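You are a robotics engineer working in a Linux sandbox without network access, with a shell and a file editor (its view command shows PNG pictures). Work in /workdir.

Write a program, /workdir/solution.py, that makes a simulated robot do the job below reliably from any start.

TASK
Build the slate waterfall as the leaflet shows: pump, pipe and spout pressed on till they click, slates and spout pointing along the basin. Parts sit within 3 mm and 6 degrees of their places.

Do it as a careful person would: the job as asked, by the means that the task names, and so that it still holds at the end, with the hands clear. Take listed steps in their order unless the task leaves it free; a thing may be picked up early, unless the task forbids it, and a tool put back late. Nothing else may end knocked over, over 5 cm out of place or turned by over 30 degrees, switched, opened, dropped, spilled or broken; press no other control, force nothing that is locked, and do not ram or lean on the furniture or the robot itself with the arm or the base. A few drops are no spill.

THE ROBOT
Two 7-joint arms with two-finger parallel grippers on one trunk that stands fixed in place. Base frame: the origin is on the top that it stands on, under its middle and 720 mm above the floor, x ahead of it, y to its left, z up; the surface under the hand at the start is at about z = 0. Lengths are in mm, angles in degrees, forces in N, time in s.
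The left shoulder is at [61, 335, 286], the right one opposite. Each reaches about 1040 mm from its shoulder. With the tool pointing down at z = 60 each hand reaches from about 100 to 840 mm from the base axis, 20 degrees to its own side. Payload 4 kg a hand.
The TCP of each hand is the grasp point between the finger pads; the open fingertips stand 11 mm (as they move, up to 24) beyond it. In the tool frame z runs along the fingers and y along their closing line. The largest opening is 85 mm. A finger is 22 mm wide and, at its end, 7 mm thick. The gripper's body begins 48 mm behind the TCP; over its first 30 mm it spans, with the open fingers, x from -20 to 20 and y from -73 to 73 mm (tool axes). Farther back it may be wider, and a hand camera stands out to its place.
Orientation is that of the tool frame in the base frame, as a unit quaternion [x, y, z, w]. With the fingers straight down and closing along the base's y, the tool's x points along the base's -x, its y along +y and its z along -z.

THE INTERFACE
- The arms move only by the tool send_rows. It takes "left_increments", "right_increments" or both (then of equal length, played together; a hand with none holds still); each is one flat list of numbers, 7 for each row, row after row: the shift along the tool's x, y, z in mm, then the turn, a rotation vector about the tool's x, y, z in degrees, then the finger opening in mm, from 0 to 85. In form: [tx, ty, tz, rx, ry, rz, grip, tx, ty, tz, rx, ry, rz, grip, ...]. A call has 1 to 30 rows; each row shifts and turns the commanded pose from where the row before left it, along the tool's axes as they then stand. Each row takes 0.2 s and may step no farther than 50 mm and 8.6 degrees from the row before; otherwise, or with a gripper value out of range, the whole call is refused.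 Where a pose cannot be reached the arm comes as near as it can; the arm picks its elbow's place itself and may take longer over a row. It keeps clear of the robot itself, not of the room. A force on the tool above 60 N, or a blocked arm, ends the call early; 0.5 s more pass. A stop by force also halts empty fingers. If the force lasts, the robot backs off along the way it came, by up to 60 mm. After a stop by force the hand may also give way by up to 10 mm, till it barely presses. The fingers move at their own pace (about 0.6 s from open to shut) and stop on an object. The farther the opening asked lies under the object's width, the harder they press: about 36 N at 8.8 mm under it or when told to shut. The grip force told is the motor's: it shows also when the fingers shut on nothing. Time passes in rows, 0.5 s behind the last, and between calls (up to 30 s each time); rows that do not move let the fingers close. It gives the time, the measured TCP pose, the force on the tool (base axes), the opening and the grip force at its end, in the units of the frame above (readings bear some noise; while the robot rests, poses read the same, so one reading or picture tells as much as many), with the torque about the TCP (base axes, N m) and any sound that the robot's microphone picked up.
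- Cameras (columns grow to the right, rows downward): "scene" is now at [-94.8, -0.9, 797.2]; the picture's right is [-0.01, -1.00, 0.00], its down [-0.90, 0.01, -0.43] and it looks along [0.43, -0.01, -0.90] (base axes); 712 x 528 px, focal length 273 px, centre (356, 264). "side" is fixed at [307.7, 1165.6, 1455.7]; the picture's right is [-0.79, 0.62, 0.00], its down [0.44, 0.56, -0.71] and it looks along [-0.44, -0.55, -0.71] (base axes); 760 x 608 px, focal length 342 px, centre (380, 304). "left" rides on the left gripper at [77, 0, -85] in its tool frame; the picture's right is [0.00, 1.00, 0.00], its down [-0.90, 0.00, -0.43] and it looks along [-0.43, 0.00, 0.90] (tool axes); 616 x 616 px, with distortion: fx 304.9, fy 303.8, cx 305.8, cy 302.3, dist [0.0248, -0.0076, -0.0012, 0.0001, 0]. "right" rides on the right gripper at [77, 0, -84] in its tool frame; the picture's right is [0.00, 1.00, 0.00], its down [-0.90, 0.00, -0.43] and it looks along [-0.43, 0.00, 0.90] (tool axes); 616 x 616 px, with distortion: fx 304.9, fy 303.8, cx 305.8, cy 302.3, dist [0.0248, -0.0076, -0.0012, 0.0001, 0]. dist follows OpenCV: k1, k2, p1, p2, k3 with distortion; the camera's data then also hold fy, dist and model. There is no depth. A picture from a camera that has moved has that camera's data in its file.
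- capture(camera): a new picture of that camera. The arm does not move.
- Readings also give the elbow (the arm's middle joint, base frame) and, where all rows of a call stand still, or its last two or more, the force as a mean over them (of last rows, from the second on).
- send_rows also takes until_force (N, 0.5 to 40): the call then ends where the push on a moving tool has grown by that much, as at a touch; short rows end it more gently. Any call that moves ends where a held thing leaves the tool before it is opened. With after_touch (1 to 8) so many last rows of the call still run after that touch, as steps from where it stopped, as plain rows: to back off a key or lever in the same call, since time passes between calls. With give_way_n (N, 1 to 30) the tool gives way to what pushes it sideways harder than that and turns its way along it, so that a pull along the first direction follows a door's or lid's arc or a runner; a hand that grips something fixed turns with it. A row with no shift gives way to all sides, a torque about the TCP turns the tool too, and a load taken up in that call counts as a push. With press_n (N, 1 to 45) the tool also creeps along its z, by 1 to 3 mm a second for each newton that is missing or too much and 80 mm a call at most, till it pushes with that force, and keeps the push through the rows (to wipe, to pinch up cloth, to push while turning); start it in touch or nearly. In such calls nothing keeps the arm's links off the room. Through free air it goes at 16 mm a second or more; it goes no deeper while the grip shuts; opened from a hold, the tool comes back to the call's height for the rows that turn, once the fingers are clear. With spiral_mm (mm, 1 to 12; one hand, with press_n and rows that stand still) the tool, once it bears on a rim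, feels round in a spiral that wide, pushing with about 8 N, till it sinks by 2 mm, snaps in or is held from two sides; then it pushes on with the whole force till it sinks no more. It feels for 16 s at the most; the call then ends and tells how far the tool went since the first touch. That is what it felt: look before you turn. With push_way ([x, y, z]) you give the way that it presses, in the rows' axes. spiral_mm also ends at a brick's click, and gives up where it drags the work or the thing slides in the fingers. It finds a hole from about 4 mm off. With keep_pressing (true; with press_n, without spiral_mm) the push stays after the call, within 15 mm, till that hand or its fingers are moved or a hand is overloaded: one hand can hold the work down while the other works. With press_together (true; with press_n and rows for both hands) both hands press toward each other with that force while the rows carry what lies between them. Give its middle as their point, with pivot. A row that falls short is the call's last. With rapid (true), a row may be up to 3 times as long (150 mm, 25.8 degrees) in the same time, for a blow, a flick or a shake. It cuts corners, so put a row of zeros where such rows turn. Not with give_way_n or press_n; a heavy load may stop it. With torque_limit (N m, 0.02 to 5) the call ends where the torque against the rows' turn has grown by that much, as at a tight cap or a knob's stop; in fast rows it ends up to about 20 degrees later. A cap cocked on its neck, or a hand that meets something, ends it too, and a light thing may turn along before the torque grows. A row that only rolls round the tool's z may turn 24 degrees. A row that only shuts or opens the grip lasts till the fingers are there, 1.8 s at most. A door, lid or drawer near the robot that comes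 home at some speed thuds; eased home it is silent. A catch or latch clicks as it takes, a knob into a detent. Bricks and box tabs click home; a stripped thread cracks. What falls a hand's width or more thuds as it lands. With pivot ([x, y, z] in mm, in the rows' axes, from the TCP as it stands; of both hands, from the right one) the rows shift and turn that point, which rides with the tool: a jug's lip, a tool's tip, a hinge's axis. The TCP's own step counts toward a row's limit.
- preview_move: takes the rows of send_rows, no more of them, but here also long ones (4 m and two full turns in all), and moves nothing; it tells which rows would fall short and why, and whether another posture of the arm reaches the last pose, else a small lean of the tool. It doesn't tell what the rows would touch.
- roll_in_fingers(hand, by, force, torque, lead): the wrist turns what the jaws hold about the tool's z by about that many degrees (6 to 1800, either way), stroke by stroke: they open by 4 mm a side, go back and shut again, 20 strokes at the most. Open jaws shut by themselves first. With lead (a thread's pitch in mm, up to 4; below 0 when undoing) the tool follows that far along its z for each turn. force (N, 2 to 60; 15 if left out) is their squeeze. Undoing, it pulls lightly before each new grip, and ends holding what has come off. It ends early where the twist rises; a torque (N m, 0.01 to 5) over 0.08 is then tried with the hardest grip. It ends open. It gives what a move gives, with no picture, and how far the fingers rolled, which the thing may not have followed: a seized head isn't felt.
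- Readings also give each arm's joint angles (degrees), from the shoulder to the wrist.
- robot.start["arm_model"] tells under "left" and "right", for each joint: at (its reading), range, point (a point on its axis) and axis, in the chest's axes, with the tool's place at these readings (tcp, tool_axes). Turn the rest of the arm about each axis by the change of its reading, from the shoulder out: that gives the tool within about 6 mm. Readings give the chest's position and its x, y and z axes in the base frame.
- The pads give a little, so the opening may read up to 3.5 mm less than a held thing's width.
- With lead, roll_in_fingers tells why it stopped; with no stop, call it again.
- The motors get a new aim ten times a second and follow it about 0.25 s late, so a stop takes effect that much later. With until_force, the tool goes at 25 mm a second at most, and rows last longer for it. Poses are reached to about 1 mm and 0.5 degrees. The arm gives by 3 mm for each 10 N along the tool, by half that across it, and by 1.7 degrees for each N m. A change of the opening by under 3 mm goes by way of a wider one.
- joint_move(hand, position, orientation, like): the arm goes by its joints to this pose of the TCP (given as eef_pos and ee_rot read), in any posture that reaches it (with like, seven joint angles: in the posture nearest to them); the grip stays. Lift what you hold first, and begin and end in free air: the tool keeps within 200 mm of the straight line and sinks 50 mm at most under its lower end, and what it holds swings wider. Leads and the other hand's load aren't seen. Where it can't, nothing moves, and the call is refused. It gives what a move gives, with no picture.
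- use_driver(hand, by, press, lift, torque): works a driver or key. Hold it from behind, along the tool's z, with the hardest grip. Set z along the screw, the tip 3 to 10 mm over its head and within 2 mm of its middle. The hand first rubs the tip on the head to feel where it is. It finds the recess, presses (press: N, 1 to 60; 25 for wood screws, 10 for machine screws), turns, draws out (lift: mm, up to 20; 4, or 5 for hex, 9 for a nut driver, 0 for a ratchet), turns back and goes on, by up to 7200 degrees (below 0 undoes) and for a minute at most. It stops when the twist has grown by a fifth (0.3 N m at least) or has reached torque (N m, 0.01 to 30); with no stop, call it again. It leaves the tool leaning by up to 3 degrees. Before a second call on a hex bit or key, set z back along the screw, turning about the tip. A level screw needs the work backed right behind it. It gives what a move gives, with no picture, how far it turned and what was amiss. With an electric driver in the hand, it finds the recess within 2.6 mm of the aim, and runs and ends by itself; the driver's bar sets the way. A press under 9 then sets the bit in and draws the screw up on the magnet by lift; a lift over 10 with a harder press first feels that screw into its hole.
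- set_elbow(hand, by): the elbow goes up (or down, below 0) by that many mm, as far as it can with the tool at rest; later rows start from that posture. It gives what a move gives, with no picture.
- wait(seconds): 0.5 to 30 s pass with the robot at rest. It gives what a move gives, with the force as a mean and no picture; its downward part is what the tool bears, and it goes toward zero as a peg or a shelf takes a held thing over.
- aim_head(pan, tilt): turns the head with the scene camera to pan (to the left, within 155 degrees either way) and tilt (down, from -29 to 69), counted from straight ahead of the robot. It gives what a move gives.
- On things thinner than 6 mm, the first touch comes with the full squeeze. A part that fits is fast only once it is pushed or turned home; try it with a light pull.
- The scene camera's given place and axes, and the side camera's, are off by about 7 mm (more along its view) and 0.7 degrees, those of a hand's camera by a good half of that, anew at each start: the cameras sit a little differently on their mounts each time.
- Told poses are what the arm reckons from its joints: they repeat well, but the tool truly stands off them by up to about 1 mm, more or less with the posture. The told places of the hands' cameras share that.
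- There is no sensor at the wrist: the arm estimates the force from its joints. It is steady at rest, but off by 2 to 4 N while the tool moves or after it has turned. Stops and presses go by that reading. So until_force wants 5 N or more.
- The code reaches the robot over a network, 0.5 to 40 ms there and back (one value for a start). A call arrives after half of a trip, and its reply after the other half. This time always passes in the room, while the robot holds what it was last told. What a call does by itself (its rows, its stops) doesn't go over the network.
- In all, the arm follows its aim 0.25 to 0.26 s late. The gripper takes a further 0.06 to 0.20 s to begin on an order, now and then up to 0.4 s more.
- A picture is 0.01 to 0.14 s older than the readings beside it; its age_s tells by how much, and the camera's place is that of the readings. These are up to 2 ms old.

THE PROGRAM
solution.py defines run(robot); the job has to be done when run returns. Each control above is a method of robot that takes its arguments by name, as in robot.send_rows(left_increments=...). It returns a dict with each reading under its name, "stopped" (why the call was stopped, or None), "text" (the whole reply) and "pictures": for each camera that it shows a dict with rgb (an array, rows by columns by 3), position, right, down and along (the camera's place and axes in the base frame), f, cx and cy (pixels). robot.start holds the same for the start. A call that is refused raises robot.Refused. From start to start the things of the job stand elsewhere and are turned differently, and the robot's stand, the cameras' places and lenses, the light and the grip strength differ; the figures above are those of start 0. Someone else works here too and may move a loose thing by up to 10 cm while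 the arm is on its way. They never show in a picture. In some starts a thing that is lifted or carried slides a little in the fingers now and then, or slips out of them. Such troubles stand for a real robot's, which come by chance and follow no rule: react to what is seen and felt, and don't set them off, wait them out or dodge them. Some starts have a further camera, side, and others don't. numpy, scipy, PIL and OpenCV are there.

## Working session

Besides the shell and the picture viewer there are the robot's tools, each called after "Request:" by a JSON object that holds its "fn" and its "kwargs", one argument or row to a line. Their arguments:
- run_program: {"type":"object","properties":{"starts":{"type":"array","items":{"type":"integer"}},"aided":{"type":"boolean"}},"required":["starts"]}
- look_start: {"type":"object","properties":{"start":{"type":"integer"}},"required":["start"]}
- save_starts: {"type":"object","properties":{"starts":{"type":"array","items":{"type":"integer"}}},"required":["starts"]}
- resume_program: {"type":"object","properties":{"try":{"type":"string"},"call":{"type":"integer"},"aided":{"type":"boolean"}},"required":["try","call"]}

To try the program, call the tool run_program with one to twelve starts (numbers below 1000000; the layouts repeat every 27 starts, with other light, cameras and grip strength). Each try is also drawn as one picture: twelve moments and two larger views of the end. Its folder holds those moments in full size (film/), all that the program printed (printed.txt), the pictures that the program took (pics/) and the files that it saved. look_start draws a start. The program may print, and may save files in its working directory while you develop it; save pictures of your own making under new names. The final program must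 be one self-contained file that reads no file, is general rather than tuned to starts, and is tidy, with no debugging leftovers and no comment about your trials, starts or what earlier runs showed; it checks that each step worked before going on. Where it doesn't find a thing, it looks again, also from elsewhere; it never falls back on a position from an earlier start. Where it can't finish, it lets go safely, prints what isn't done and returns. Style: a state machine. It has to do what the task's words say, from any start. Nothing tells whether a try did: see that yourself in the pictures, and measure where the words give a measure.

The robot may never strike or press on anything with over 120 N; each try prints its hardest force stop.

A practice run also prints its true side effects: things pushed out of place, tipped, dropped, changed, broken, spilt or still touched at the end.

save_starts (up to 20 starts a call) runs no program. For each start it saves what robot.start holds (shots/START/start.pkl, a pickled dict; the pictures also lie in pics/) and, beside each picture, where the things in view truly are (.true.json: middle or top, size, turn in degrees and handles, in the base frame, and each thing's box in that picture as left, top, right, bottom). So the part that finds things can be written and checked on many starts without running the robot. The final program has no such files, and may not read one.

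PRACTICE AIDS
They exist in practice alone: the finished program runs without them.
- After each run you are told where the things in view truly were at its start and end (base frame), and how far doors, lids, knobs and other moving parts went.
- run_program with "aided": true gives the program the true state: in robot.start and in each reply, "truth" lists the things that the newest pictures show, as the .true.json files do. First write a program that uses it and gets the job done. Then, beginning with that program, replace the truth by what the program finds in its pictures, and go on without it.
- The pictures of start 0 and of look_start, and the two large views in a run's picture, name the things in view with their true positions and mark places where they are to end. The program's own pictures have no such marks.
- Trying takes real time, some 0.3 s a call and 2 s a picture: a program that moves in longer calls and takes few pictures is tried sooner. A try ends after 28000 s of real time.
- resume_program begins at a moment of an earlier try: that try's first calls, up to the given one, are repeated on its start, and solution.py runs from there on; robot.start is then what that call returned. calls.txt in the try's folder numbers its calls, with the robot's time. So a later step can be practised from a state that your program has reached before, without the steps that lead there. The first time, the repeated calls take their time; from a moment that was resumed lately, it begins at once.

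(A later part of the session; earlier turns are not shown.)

View /tmp/m.png

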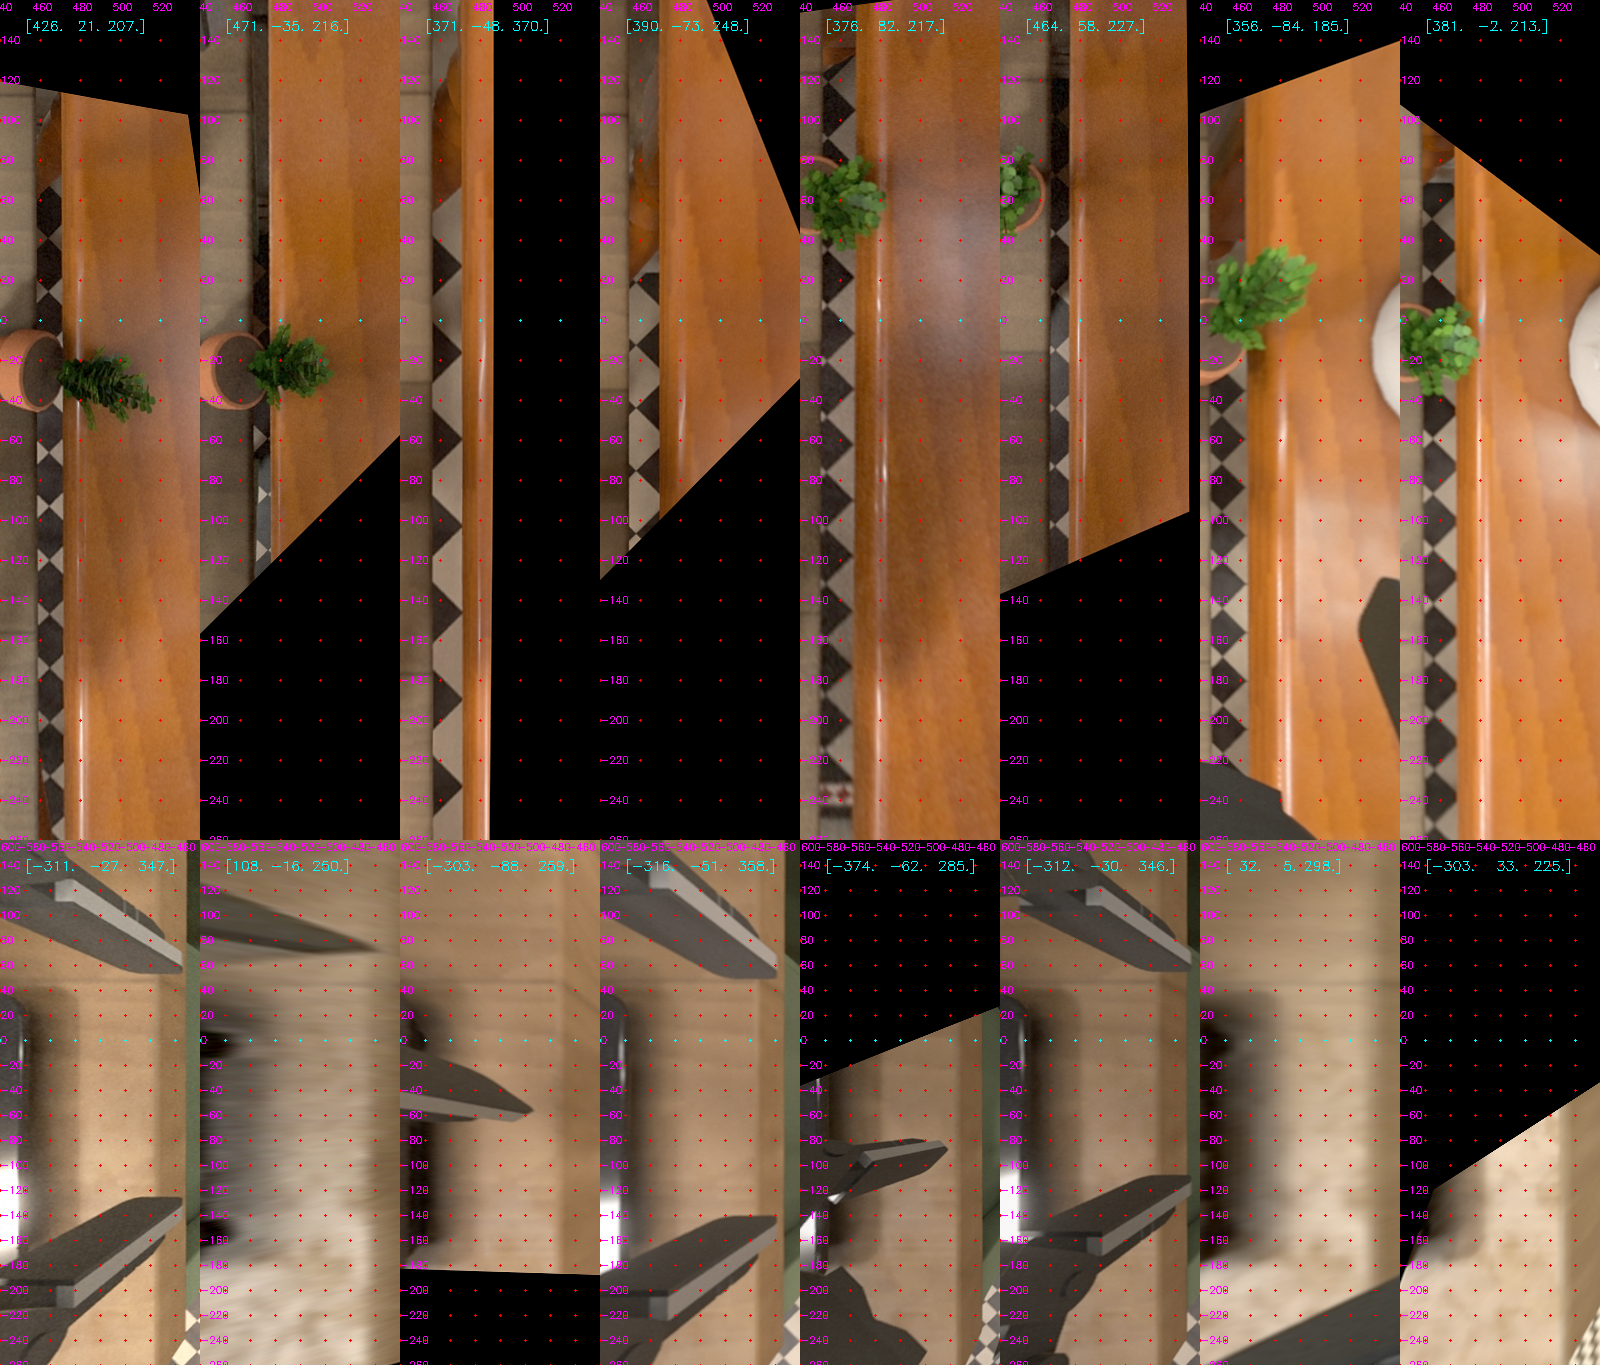

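```bash
cd /workdir; wc -l src/*.py dev/*.py; cat src/00_head.py src/10_geom.py src/20_shapes.py
```

```text
    22 src/00_head.py
    86 src/10_geom.py
   119 src/20_shapes.py
   215 src/25_parts.py
   128 src/30_camera.py
   134 src/35_fit.py
   194 src/37_find.py
   148 src/40_kin.py
   209 src/50_arm.py
    88 src/60_plan.py
   241 src/70_cell.py
   393 src/80_machine.py
    13 dev/b1.py
    33 dev/ba.py
    43 dev/col.py
    47 dev/common.py
    51 dev/exp3.py
    37 dev/exp4.py
    75 dev/explore2.py
    23 dev/fake.py
    24 dev/g1.py
    32 dev/g2.py
    14 dev/g3.py
     6 dev/g4.py
     8 dev/g5.py
    36 dev/layouts.py
    16 dev/mont.py
     7 dev/o0.py
    10 dev/o1.py
    14 dev/o2.py
    26 dev/o3.py
    20 dev/p1.py
    19 dev/pl.py
    16 dev/pl2.py
    15 dev/q1.py
     6 dev/q2.py
    14 dev/q3.py
    42 dev/q4.py
    14 dev/q5.py
    34 dev/q6.py
    28 dev/q7.py
    11 dev/q8.py
    42 dev/s1.py
     6 dev/s2.py
     9 dev/s3.py
    13 dev/s4.py
     9 dev/truthpose.py
    47 dev/xlib.py
  2837 total
"""Builds the slate waterfall of the leaflet with a two-armed robot.

Lengths are in mm, angles in degrees, poses are 4 x 4 matrices in the robot's base frame.
"""
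import itertools
import re
from dataclasses import dataclass, field
from enum import Enum, auto
from functools import cached_property

import cv2
import numpy as np
from scipy import ndimage
from scipy.optimize import least_squares
from scipy.sparse.csgraph import dijkstra
from scipy.spatial import ConvexHull
from scipy.spatial.transform import Rotation

HANDS = ("left", "right")
X_AXIS, Y_AXIS, Z_AXIS = np.eye(3)


# ---------------------------------------------------------------- poses

def shift(x=0.0, y=0.0, z=0.0):
    pose = np.eye(4)
    pose[:3, 3] = x, y, z
    return pose


def turn(axis, degrees):
    pose = np.eye(4)
    pose[:3, :3] = cv2.Rodrigues(unit(axis) * np.radians(degrees))[0]
    return pose


def twist(step):
    """The pose made of a shift and a rotation vector (degrees), six numbers in all."""
    pose = shift(*step[:3])
    pose[:3, :3] = cv2.Rodrigues(np.radians(np.asarray(step[3:6], float)))[0]
    return pose


def turn_vector(pose):
    return np.degrees(Rotation.from_matrix(pose[:3, :3]).as_rotvec())


def inverse(pose):
    return np.linalg.inv(pose)


def carry(pose, points):
    return np.asarray(points, float) @ pose[:3, :3].T + pose[:3, 3]


def unit(vector):
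    vector = np.asarray(vector, float)
    return vector / np.maximum(np.linalg.norm(vector, axis=-1, keepdims=True), 1e-12)


def length(vector):
    return np.linalg.norm(vector, axis=-1)


def angle_between(a, b):
    return float(np.degrees(np.arccos(np.clip(unit(a) @ unit(b), -1, 1))))


def heading(vector):
    return float(np.degrees(np.arctan2(vector[1], vector[0])))


def wrap(degrees, period=360.0):
    return (degrees + period / 2) % period - period / 2


def gap(a, b):
    """Distance and angle between two poses."""
    return float(length(a[:3, 3] - b[:3, 3])), float(length(turn_vector(inverse(a) @ b)))


def between(a, b, share):
    pose = a @ twist(np.r_[0, 0, 0, turn_vector(inverse(a) @ b) * share])
    pose[:3, 3] = a[:3, 3] + share * (b[:3, 3] - a[:3, 3])
    return pose


def swing(a, b):
    """The shortest turn that takes direction a to direction b."""
    axis = np.cross(a, b)
    return turn(axis, angle_between(a, b)) if length(axis) > 1e-9 else np.eye(4)


def about(point, rotation):
    return shift(*point) @ rotation @ shift(*-np.asarray(point, float))


def tilt(pose):
    return angle_between(pose[:3, 2], Z_AXIS)


def levelled(pose, pivot=(0, 0, 0)):
    return about(carry(pose, pivot), swing(pose[:3, 2], Z_AXIS)) @ pose


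TOOL_DOWN = np.diag([-1.0, 1.0, -1.0, 1.0])


# ---------------------------------------------------------------- shapes

def ring(radius, z, x=0.0, y=0.0, sides=32):
    angles = np.linspace(0, 2 * np.pi, sides, endpoint=False)
    return np.c_[x + radius * np.cos(angles), y + radius * np.sin(angles), np.full(sides, float(z))]


def oblong(x0, x1, y0, y1, z):
    return np.array([(x0, y0, z), (x1, y0, z), (x1, y1, z), (x0, y1, z)], float)


def block(x0, x1, y0, y1, z0, z1, bevel=0.0):
    insets = bevel * (1 - np.eye(3))
    return np.array([corner for dx, dy, dz in insets
                     for corner in itertools.product((x0 + dx, x1 - dx), (y0 + dy, y1 - dy), (z0 + dz, z1 - dz))])


def lathe(*profile):
    return np.vstack([ring(radius, z) for radius, z in profile])


def rod(start, end, radius):
    span = np.subtract(end, start)
    return carry(shift(*start) @ swing(Z_AXIS, span), lathe((radius, 0), (radius, length(span))))


def sphere_points(count):
    z, angle = np.linspace(-1, 1, count + 2)[1:-1], np.arange(count) * np.pi * (3 - np.sqrt(5))
    return np.c_[np.sqrt(1 - z * z) * np.cos(angle), np.sqrt(1 - z * z) * np.sin(angle), z]


SIGHT_LINES = sphere_points(240)
OUTLINE, CREASE, MARK = range(3)


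class Shape:
    """Convex solids with holes and dark marks, and the points along their edges that a camera can see.

    Each edge point lies between two faces. It is on the outline where just one of them faces the camera;
    creases and the borders of marks also show where both do. `sharp` tells which points are worth measuring.
    """

    def __init__(self, solids, holes=(), marks=(), spacing=2.0, creases_above=np.inf, sharp=lambda x, y, z: z == z):
        self.solids = [(np.asarray(corners, float), colour) for corners, colour in solids]
        self.colours = np.array([colour for _, colour in solids])
        self.corners = np.vstack([corners for corners, _ in self.solids])
        self.middle = (self.corners.min(axis=0) + self.corners.max(axis=0)) / 2
        self.radius = float(length(self.corners - self.middle).max())
        hulls = [ConvexHull(corners) for corners, _ in self.solids]
        self.planes = [np.unique(hull.equations.round(5), axis=0) for hull in hulls]
        edges = [edge for index, hull in enumerate(hulls) for edge in self.hull_edges(hull, index, creases_above)]
        for loop, face, kind in [(loop, face, OUTLINE) for loop, face in holes] + [(m, Z_AXIS, MARK) for m in marks]:
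            for a, b in zip(loop, np.roll(loop, -1, axis=0)):
                inward = unit(np.cross(Z_AXIS, b - a))
                edges.append((a, b, face, face if kind == MARK else inward, inward, kind, 0))
        rows = []
        for a, b, first, second, outward, kind, solid in edges:
            count = max(1, round(length(b - a) / spacing))
            rows += [(*(a + (b - a) * (i + 0.5) / count), *unit(b - a), *first, *second, *outward, kind, solid,
                      length(b - a) / count) for i in range(count)]
        rows = np.array(rows)
        buried = np.zeros(len(rows), bool)
        for index, planes in enumerate(self.planes):
            depth = (rows[:, :3] @ planes[:, :3].T + planes[:, 3]).max(axis=1)
            buried |= (depth < 0.05) & (rows[:, 16] != index) & (rows[:, 15] != MARK)
        rows = rows[~buried]
        self.points, self.tangents, self.first, self.second, self.outward = np.split(rows[:, :15], 5, axis=1)
        self.kinds, self.solid_of, self.spans = rows[:, 15].astype(int), rows[:, 16].astype(int), rows[:, 17]
        self.sharp = sharp(*self.points.T)

    @staticmethod
    def hull_edges(hull, index, creases_above):
        normals = hull.equations[:, :3]
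        for face, neighbours in enumerate(hull.neighbors):
            for opposite, other in enumerate(neighbours):
                bend = normals[face] @ normals[other]
                if other > face and bend < 1 - 1e-6:
                    a, b = hull.points[np.delete(hull.simplices[face], opposite)]
                    kind = CREASE if bend < 0.5 and min(a[2], b[2]) > creases_above else OUTLINE
                    yield a, b, normals[face], normals[other], unit(normals[face] + normals[other]), kind, index

    def hides(self, points, eye, grown=0.0, colours=None):
        """Which of the points (in the shape's frame) the solids, or those of the points' colours, hide from the eye."""
        hidden = np.zeros(len(points), bool)
        for planes, colour in zip(self.planes, self.colours):
            here = points @ planes[:, :3].T + planes[:, 3] - grown
            there = planes[:, :3] @ eye + planes[:, 3] - grown
            crossing = here / np.where(np.abs(here - there) < 1e-9, 1e-9, here - there)
            enters = np.where(here > 0, np.where(there > 0, 2.0, crossing), 0.0).max(axis=1)
            leaves = np.where((here <= 0) & (there > 0), crossing, 1.0).min(axis=1)
            hidden |= (enters < leaves) & (True if colours is None else colours == colour)
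        return hidden

    def seen_from(self, eye):
        """Indices of the edge points that show from the eye, and which of them are on the outline."""
        sight = eye - self.points
        first, second = (np.sum(sight * normals, axis=1) > 0 for normals in (self.first, self.second))
        index = np.flatnonzero((first != second) | (first & (self.kinds != OUTLINE)))
        index = index[~self.hides(self.points[index], eye, -0.05)]
        return index, (first != second)[index]

    @cached_property
    def outlines(self):
        """For each of SIGHT_LINES: points spread over the outline, the directions out of it, and their solids."""
        indices, directions = [], []
        for sight in SIGHT_LINES:
            eye = self.middle + 300 * sight
            index, outline = self.seen_from(eye)
            index = index[outline]
            across = np.cross(self.tangents[index], unit(eye - self.points[index]))
            across *= np.sign(np.sum(across * self.outward[index], axis=1))[:, None]
            open_ = ~self.hides(2 * (self.points[index] + 3 * unit(across)) - eye, eye, 0, self.colours[self.solid_of[index]])
            reach = np.cumsum(self.spans[index] * length(across) * open_)
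            chosen = np.searchsorted(reach, (np.arange(40) + 0.5) / 40 * reach[-1])
            indices.append(index[chosen])
            directions.append(unit(across[chosen]))
        return self.points[indices], np.array(directions), self.solid_of[indices]
```

```bash
cd /workdir; cat src/25_parts.py src/30_camera.py
```

```text
# ---------------------------------------------------------------- the kit

@dataclass(eq=False)
class Grip:
    tool: np.ndarray            # the tool's pose in the part's frame
    width: float
    cost: float
    fits: bool                  # whether the part can be fitted with it, not merely moved


@dataclass(eq=False)
class Part:
    name: str
    shape: Shape
    boxes: list                 # lowest and highest corners of the boxes that enclose it
    seat: np.ndarray = None     # its place in the basin's frame
    entry: float = 0.0          # the height over its seat at which it meets what guides it
    grips: list = field(default_factory=list)
    twins: tuple = (np.eye(4),)  # the turns about its upright axis that leave it looking the same
    sides: tuple = ()           # the directions, other than down, of the faces that it can rest on
    clicks: bool = False
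    reversible: bool = False    # whether it looks the same upside down
    guide: "Part" = None        # the part that it goes on or in, if not the basin
    pose: np.ndarray = None     # where it was last seen
    fitted: bool = False
    setbacks: int = 0

    @property
    def round(self):
        return len(self.twins) > 4

    @property
    def middle(self):
        return carry(self.pose, self.shape.middle)

    @property
    def threads(self):
        """Whether it goes over the top of the pipe."""
        return self.seat[2, 3] + self.entry == PIPE_TOP

    @property
    def mouth(self):
        """Where it meets its guide, in the basin's frame."""
        return np.array([PIPE_X, PIPE_Y, PIPE_TOP]) if self.threads else carry(self.seat, (0, 0, self.entry))

    @property
    def hover(self):
        """The height over its seat at which it is clear of its guide and of the basin's rim."""
        return max(self.entry, RIM - self.seat[2, 3]) + 18

    def obstacles(self):
        return [(self.pose, low, high) for low, high in self.boxes]

    def balls(self):
        """Balls over the surface of its boxes."""
        balls = []
        for low, high in self.boxes:
            spans = [np.linspace(a + 2, b - 2, int((b - a) / 18) + 2) for a, b in zip(low, high)]
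            balls += grid(*spans, 2.5)
        return np.array(balls)

    def nearest_twin(self, pose, wanted):
        """The pose that looks like the given one and is turned most nearly as the wanted one."""
        if self.round:
            return pose @ turn(Z_AXIS, heading(pose[:3, :3].T @ wanted[:3, 0]))
        return min((pose @ twin for twin in self.twins), key=lambda twin: gap(twin, wanted)[1])

    def misplacement(self, pose, wanted):
        """How far its middle is from where the wanted pose puts it, and by what angle it is turned from that."""
        middle = shift(*self.shape.middle)
        return gap(self.nearest_twin(pose, wanted) @ middle, wanted @ middle)


def grid(xs, ys, zs, radius):
    return [(x, y, z, radius) for x in xs for y in ys for z in zs]


def spins(count):
    return tuple(turn(Z_AXIS, 360 * i / count) for i in range(count))


def grips(point, width, depths, headings=(0,), cost=0.0, fitting_lean=60, most_lean=170):
    """Grips that lean about their closing line, with the fingertips beyond the point by one of the depths."""
    return [Grip(shift(*point) @ turn(Z_AXIS, angle) @ turn(Y_AXIS, lean) @ TOOL_DOWN @ shift(z=depth - fingertip(width)),
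                 width, cost + min((lean / 30) ** 2, 3) + 1.5 * rank, abs(lean) <= fitting_lean)
            for angle in headings for lean in range(-most_lean, most_lean + 1, 10) for rank, depth in enumerate(depths)]


PIPE_X, PIPE_Y = -55.0, 18.0
FLOOR, LEDGE, RIM, PLINTH, PIPE_TOP = 8.0, 48.0, 56.0, 71.0, 165.0
POT_HOLES = ((-58.0, -40.0), (62.0, -40.0))


def make_basin():
    walls = [((-98, 66.5, 0), (98, 73, RIM)), ((-98, -73, 0), (98, -66.5, RIM)), ((96.5, -68, 0), (103, 68, RIM)),
             ((-103, -68, 0), (-96.5, 68, RIM)), ((-97, -67, 0), (97, 67, FLOOR - 0.2))]
    ledges = [((-103, 61, 0), (103, 73, LEDGE)), ((-103, -73, 0), (103, -61, LEDGE)),
              ((91, -73, 0), (103, 73, LEDGE)), ((-103, -73, 0), (-91, 73, LEDGE))]
    pockets = [(-84.7, -78.7, -6.5, 42.5), (-31.3, -24.6, -6.5, 42.5), (0.6, 6.6, -6.5, 42.5), (-84.7, -24.6, -6.5, 0.3),
               (-84.7, -24.6, 35.7, 42.5), (-24.6, 6.6, -6.5, -0.6), (-24.6, 6.6, 36.6, 42.5)]
    solids = [(block(*np.ravel(wall, "F")), "basin") for wall in walls]
    solids += [(block(*bar, FLOOR, 16), "slate") for bar in pockets]
    shape = Shape(solids, spacing=3.5, creases_above=50, sharp=lambda x, y, z: (z > RIM - 1) | ((abs(x) < 90) & (abs(y) < 60)))
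    return Part("basin", shape, walls + ledges + [((-85, -7, 0), (7, 43, 16))], np.eye(4), fitted=True)


def make_pump():
    shape = Shape([(block(-23, 23, -17, 17, 0, 28, bevel=1.2), "pump"), (lathe((4, 28), (4, 38), (3.3, 40.4)), "pump")])
    holds = (grips((0, 0, 20), 34, (8, 5)) + grips((0, 0, 14), 34, (4,), fitting_lean=-1)
             + grips((0, 0, 14), 46, (4,), (90,), 0.5, fitting_lean=-1))
    return Part("pump", shape, [((-23, -17, 0), (23, 17, 28)), ((-4, -4, 28), (4, 4, 40))], shift(PIPE_X, PIPE_Y, FLOOR),
                8, holds, spins(2), (X_AXIS, -X_AXIS, Y_AXIS, -Y_AXIS), clicks=True)


def make_filter():
    shape = Shape([(block(-12, 12, -18, 18, -17, 17), "filter")], creases_above=-99)
    holds = (grips((0, 0, 7), 36, (10, 6)) + grips((0, 0, 0), 36, (6, 0), fitting_lean=-1, most_lean=90)
             + grips((0, 0, 0), 24, (4,), (90,), fitting_lean=-1, most_lean=90))
    return Part("filter block", shape, [((-12, -18, -17), (12, 18, 17))], shift(-12, PIPE_Y, FLOOR + 17), 8, holds,
                spins(2), reversible=True)


def make_pipe():
    shape = Shape([(lathe((7, 0), (7, 129)), "pipe")], marks=[ring(4.4, 129)])
    return Part("pipe", shape, [((-7, -7, 0), (7, 7, 129))], shift(PIPE_X, PIPE_Y, FLOOR + 28), 12.5,
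                grips((0, 0, 100), 14, (17, 2, -3), fitting_lean=80, most_lean=80), spins(24), clicks=True, reversible=True)


def make_grate():
    slots = [(x, -40) for x in range(-29, 35, 9)] + [(x, y) for x in range(45, 91, 9) for y in (0, 24, 48)]
    marks = [oblong(x - 2, x + 2, y - 9, y + 9, 5) for x, y in slots] + [ring(9, 23, PIPE_X, PIPE_Y)]
    holes = [(ring(16.5, z, x, y), face) for x, y in POT_HOLES for z, face in ((5, Z_AXIS), (0, -Z_AXIS))]
    boxes = [((-96, -66, 0), (96, 66, 5)), ((-72, 1, 5), (38, 35, 23))]
    shape = Shape([(block(*np.ravel(box, "F")), "grate") for box in boxes], holes, marks, spacing=4.5)
    return Part("grate", shape, boxes, shift(z=LEDGE), PIPE_TOP - LEDGE,
                grips((-4, PIPE_Y, 17), 34, (9.5, 6, 2), most_lean=60))


def make_slate(name, outline, width, thickness, wedge_end, level):
    top = np.c_[outline, np.full(len(outline), thickness)]
    bend = (12 + wedge_end) / 2
    wedge = [(12, -1.3), (bend, -4.5), (wedge_end, -5.5), (wedge_end, 5.5), (bend, 4.5), (12, 1.3)]
    marks = [ring(8, thickness), np.c_[wedge, np.full(6, thickness)]]
    waist = (top + 0.7 * unit(top - top.mean(axis=0))) * [1, 1, 0.5]
    shape = Shape([(np.vstack([top, waist, top * [1, 1, 0]]), "slate")], marks=marks, creases_above=1)
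    point = (shape.middle[0] - 3, 0, thickness / 2 + 1)
    return Part(name, shape, [(shape.corners.min(axis=0), shape.corners.max(axis=0))], shift(PIPE_X, PIPE_Y, level),
                PIPE_TOP - level, grips(point, width, (7.5, 4, 0)) + grips(point, width, (5, -1), (180,), fitting_lean=-1),
                sides=(-X_AXIS,))


def make_spout():
    shape = Shape([(lathe((11, 0), (11, 26), (9, 28)), "brass"), (rod((0, 0, 20.3), (28, 0, 20.3), 4.1), "brass"),
                   (rod((26.4, 0, 21.8), (36.2, 0, 12.8), 4.1), "brass")], spacing=1.5)
    holds = (grips((0, 0, 16), 22, (11, 5), (0, 180)) + grips((0, 0, 16), 22, (8,), (-25, 25, 155, 205), 1, most_lean=60)
             + grips((14, 0, 15), 50, (1,), (-90, 90), 1, fitting_lean=-1))
    return Part("spout", shape, [((-11, -11, 0), (11, 11, 28)), ((11, -4, 10), (39, 4, 25))],
                shift(PIPE_X, PIPE_Y, PIPE_TOP - 12), 12, holds, sides=(Y_AXIS, -Y_AXIS), clicks=True)


def make_fern(name, hole):
    fronds = np.vstack([ring(radius, z, sides=8) for radius, z in ((8, 50), (16, 72), (7, 91))])
    shape = Shape([(lathe((12.3, 0), (16.2, 25.5)), "pot"), (lathe((19.4, 25.5), (19.4, 40)), "pot"), (fronds, "leaf")],
                  marks=[ring(17, 40)], sharp=lambda x, y, z: z < 41)
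    return Part(name, shape, [((-14, -14, 0), (14, 14, 25)), ((-18, -18, 25), (18, 18, 92))], shift(*hole, 27), 26,
                grips((0, 0, 33), 39, (7,), most_lean=70), spins(24))


def make_kit():
    """The parts in the order of the leaflet."""
    long_outline = [(-21.7, 8.5), (-21.1, -11.7), (-11.7, -26.5), (31.6, -27.3), (80.1, -26.7), (107.8, -10.4), (108.1, 6.4),
                    (89.1, 24.2), (49.6, 27.7), (-10, 27)]
    medium_outline = [(-21.6, 8.5), (-21, -11.5), (-11.3, -22.7), (23.2, -24.2), (55.7, -23.7), (72.4, -10.6), (76.9, 4.3),
                      (61.5, 20.9), (34, 24.4), (-10, 23.7)]
    short_outline = [(-23, 8.9), (-20.6, -11.4), (-11.4, -20.2), (13.4, -20.7), (32.5, -20.4), (40.9, -10.7), (45.4, 4.2),
                     (36, 17.8), (20.2, 21.9), (-10, 20.9)]
    pump, pipe, grate = make_pump(), make_pipe(), make_grate()
    stack = [make_slate("long slate", long_outline, 56, 20, 108, PLINTH),
             make_slate("medium slate", medium_outline, 50, 22, 74, PLINTH + 20),
             make_slate("short slate", short_outline, 44, 22, 42, PLINTH + 42), make_spout()]
    ferns = [make_fern("first fern", POT_HOLES[0]), make_fern("second fern", POT_HOLES[1])]
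    for guide, parts in ((pump, [pipe]), (pipe, [grate, *stack]), (grate, ferns)):
        for part in parts:
            part.guide = guide
    return [pump, make_filter(), pipe, grate, *stack, *ferns]


# The board's frame has its origin in the middle of its top, x toward the pot rack and y toward the wall.
BOARD = ((-425, -140, -10), (425, 140, 0))
RACK = ((351, -90, 0), (399, 50, 22))
SUPPORTS = (BOARD,
            ((-465, -430, -60), (465, 375, -10)),        # bench
            ((-2000, -330, -700), (-465, 380, 152)),     # counter beside the bench
            ((468, -1000, -60), (2000, 380, 30)))        # table beside the bench
SURROUNDINGS = (RACK,
                ((282, 82, 0), (294, 94, 13)),           # peg
                ((-535, 70, 560), (370, 380, 660)),      # shelf overhead
                ((-2000, 370, -700), (2000, 600, 2000)),  # wall
                ((-2000, -330, 150), (-530, 380, 220)),  # what stands on the counter
                ((700, -200, 30), (2000, 380, 250)))     # what stands on the table
BOARD_SHAPE = Shape([(block(*np.ravel(BOARD, "F")), "board")], spacing=8, creases_above=-1, sharp=lambda x, y, z: z > -1)
RACK_SHAPE = Shape([(block(*np.ravel(RACK, "F")), "rack")])
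LEAFLET_ZONE = (shift(0, 156, -10) @ turn(X_AXIS, -30), (-465, 0, 0), (465, 200, 310))

# In the base frame: the robot's trunk, and all that lies outside its own space while the room is not yet known.
TRUNK = (np.eye(4), (-110, -55, 0), (55, 55, 900))
UNKNOWN_ROOM = [(np.eye(4), low, high) for low, high in (
    ((150, -900, -100), (900, 900, 150)), ((370, -900, 560), (900, 900, 900)),
    ((230, 410, 520), (900, 900, 900)), ((230, -900, 520), (900, -410, 900)))]


def furniture(board):
    return [(board, *box) for box in SUPPORTS + SURROUNDINGS] + [(board @ LEAFLET_ZONE[0], *LEAFLET_ZONE[1:])]


# ---------------------------------------------------------------- pictures

# Colours relative to the board's, as log(red / green), log(green / blue) and log(green): mean and spread.
PALETTE = (("board", (0.00, 0.01, -0.1), (0.03, 0.05, 0.35)),
           ("bench", (0.035, -0.08, -0.6), (0.03, 0.045, 0.42)),
           ("bench", (0.10, -0.03, -1.15), (0.04, 0.06, 0.35)),
           ("rack", (0.145, 0.08, -0.35), (0.035, 0.07, 0.3)),
           ("table", (0.49, 0.42, -0.45), (0.05, 0.13, 0.3)),
           ("basin", (-0.14, -0.19, 0.0), (0.035, 0.06, 0.35)),
           ("basin", (-0.09, -0.10, -0.35), (0.025, 0.06, 0.3)),
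           ("grate", (-0.26, -0.24, -0.8), (0.03, 0.05, 0.5)),
           ("slate", (-0.235, -0.37, -0.45), (0.035, 0.045, 0.35)),
           ("slate", (-0.21, -0.31, -1.2), (0.05, 0.09, 0.5)),
           ("pump", (-0.17, -0.32, -1.2), (0.04, 0.06, 0.4)),
           ("pump", (-0.07, -0.13, -2.0), (0.08, 0.15, 0.42)),
           ("filter", (-0.80, -0.70, -0.5), (0.15, 0.15, 0.6)),
           ("brass", (0.03, 0.32, 0.0), (0.06, 0.11, 0.3)),
           ("brass", (0.12, 0.52, -0.4), (0.05, 0.13, 0.45)),
           ("brass", (0.25, 0.95, -0.8), (0.08, 0.3, 0.5)),
           ("pot", (0.45, 0.13, -0.85), (0.06, 0.07, 0.45)),
           ("pot", (0.56, 0.32, -1.4), (0.05, 0.09, 0.4)),
           ("soil", (0.20, 0.02, -1.4), (0.05, 0.07, 0.4)),
           ("pipe", (0.61, 0.80, -1.25), (0.05, 0.18, 0.4)),
           ("pipe", (0.44, 0.40, -1.05), (0.08, 0.11, 0.4)),
           ("leaf", (-0.50, 0.75, -0.8), (0.17, 0.4, 0.7)))
LOOK_ALIKES = {"slate": (("pump", 0.7), ("grate", 0.3)), "pump": (("slate", 0.6), ("grate", 0.2)),
               "grate": (("pump", 0.6), ("slate", 0.5)), "pot": (("soil", 0.4), ("leaf", 0.4)), "pipe": (("table", 0.4),)}
TO_TONES = np.array([[1, 0, 0], [-1, 1, 1], [0, -1, 0]], np.float32)


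class Mount:
    """How a camera truly sits relative to its told place, and how it renders the board's colour."""

    def __init__(self):
        self.error = np.eye(4)
        self.white = None
        self.calibrated = False


class View:
    """One picture with its camera."""

    def __init__(self, picture, mount, in_front=()):
        self.rgb = np.asarray(picture["rgb"], np.uint8)
        self.height, self.width = self.rgb.shape[:2]
        self.mount = mount
        self.told = shift(*picture["position"])
        axes = np.array([picture["right"], picture["down"], picture["along"]], float).T
        self.told[:3, :3] = Rotation.from_matrix(axes).as_matrix()
        self.focal = np.array([picture["f"], picture.get("fy", picture["f"])], float)
        self.centre = np.array([picture["cx"], picture["cy"]], float)
        self.distortion = np.array(picture.get("dist", np.zeros(5)), float)
        self.in_front = in_front
        self.blocked = self.covered()
        self.shares = None

    def log_colours(self):
        return np.log(cv2.GaussianBlur(self.rgb.astype(np.float32), (0, 0), 0.7) + 4)

    def share(self, colour):
        """For each pixel, how likely it is to show that colour, from 0 to 255."""
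        if self.shares is None:
            logs = self.log_colours()
            tones = np.moveaxis((logs - self.mount.white.astype(np.float32)) @ TO_TONES, -1, 0).copy()
            red, green, blue = np.moveaxis(1.5 * np.exp(-2 * logs), -1, 0)
            grain, likelihood = (red + green, green + blue, green), {}
            for name, means, spreads in PALETTE:
                variances = [noise + spread ** 2 for noise, spread in zip(grain, spreads)]
                distance = sum((tone - mean) ** 2 / variance for tone, mean, variance in zip(tones, means, variances))
                density = (1 + distance / 10) ** -6.5 / np.sqrt(variances[0] * variances[1] * variances[2])
                likelihood[name] = likelihood.get(name, 0) + density
            total = sum(likelihood.values()) + 0.02
            likelihood = {name: density + sum(part * likelihood[other] for other, part in LOOK_ALIKES.get(name, ()))
                          for name, density in likelihood.items()}
            self.shares = {name: (255 * density / total).astype(np.uint8) for name, density in likelihood.items()}
        return self.shares[colour]

    def covered(self):
        """The part of the picture that the convex bodies in front of everything else take up."""
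        mask = np.zeros((self.height, self.width), np.uint8)
        for corners in self.in_front:
            local = carry(inverse(self.pose), corners)
            if local[:, 2].min() > 0:
                outline = cv2.convexHull(self.pixels(local).round().astype(np.int32))
                cv2.fillConvexPoly(mask, outline, 1)
                cv2.polylines(mask, [outline], True, 1, 5)
        return mask

    @property
    def pose(self):
        return self.told @ self.mount.error

    @property
    def eye(self):
        return self.pose[:3, 3]

    def pixels(self, local):
        flat = np.clip(local[..., :2] / np.maximum(local[..., 2:], 1.0), -20, 20)
        x, y = np.moveaxis(np.clip(flat, -1.5, 1.5), -1, 0)
        k1, k2, p1, p2, k3 = self.distortion
        r2 = np.minimum(x * x + y * y, 2.5)
        radial = 1 + r2 * (k1 + r2 * (k2 + r2 * k3))
        skew = np.stack([2 * p1 * x * y + p2 * (r2 + 2 * x * x), p1 * (r2 + 2 * y * y) + 2 * p2 * x * y], axis=-1)
        return (flat * radial[..., None] + skew) * self.focal + self.centre

    def project(self, points):
        return self.pixels(carry(inverse(self.pose), points))

    def rays(self, pixels):
        flat = (np.asarray(pixels, float).reshape(-1, 1, 2) - self.centre) / self.focal
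        flat = cv2.undistortPoints(flat, np.eye(3), self.distortion)[:, 0]
        return unit(np.c_[flat, np.ones(len(flat))] @ self.pose[:3, :3].T)

    def on_level(self, pixels, z):
        rays = self.rays(pixels)
        return self.eye + rays * ((z - self.eye[2]) / np.minimum(rays[:, 2:], -1e-3))

    def shows(self, pixels, border=3):
        column, row = np.moveaxis(np.round(pixels).astype(int), -1, 0)
        inside = (column >= border) & (column < self.width - border) & (row >= border) & (row < self.height - border)
        return inside & (self.blocked[row.clip(0, self.height - 1), column.clip(0, self.width - 1)] == 0)


def sample(image, pixels):
    pixels = pixels.astype(np.float32)
    return cv2.remap(image, pixels[..., 0], pixels[..., 1], cv2.INTER_LINEAR, borderMode=cv2.BORDER_REPLICATE)
```

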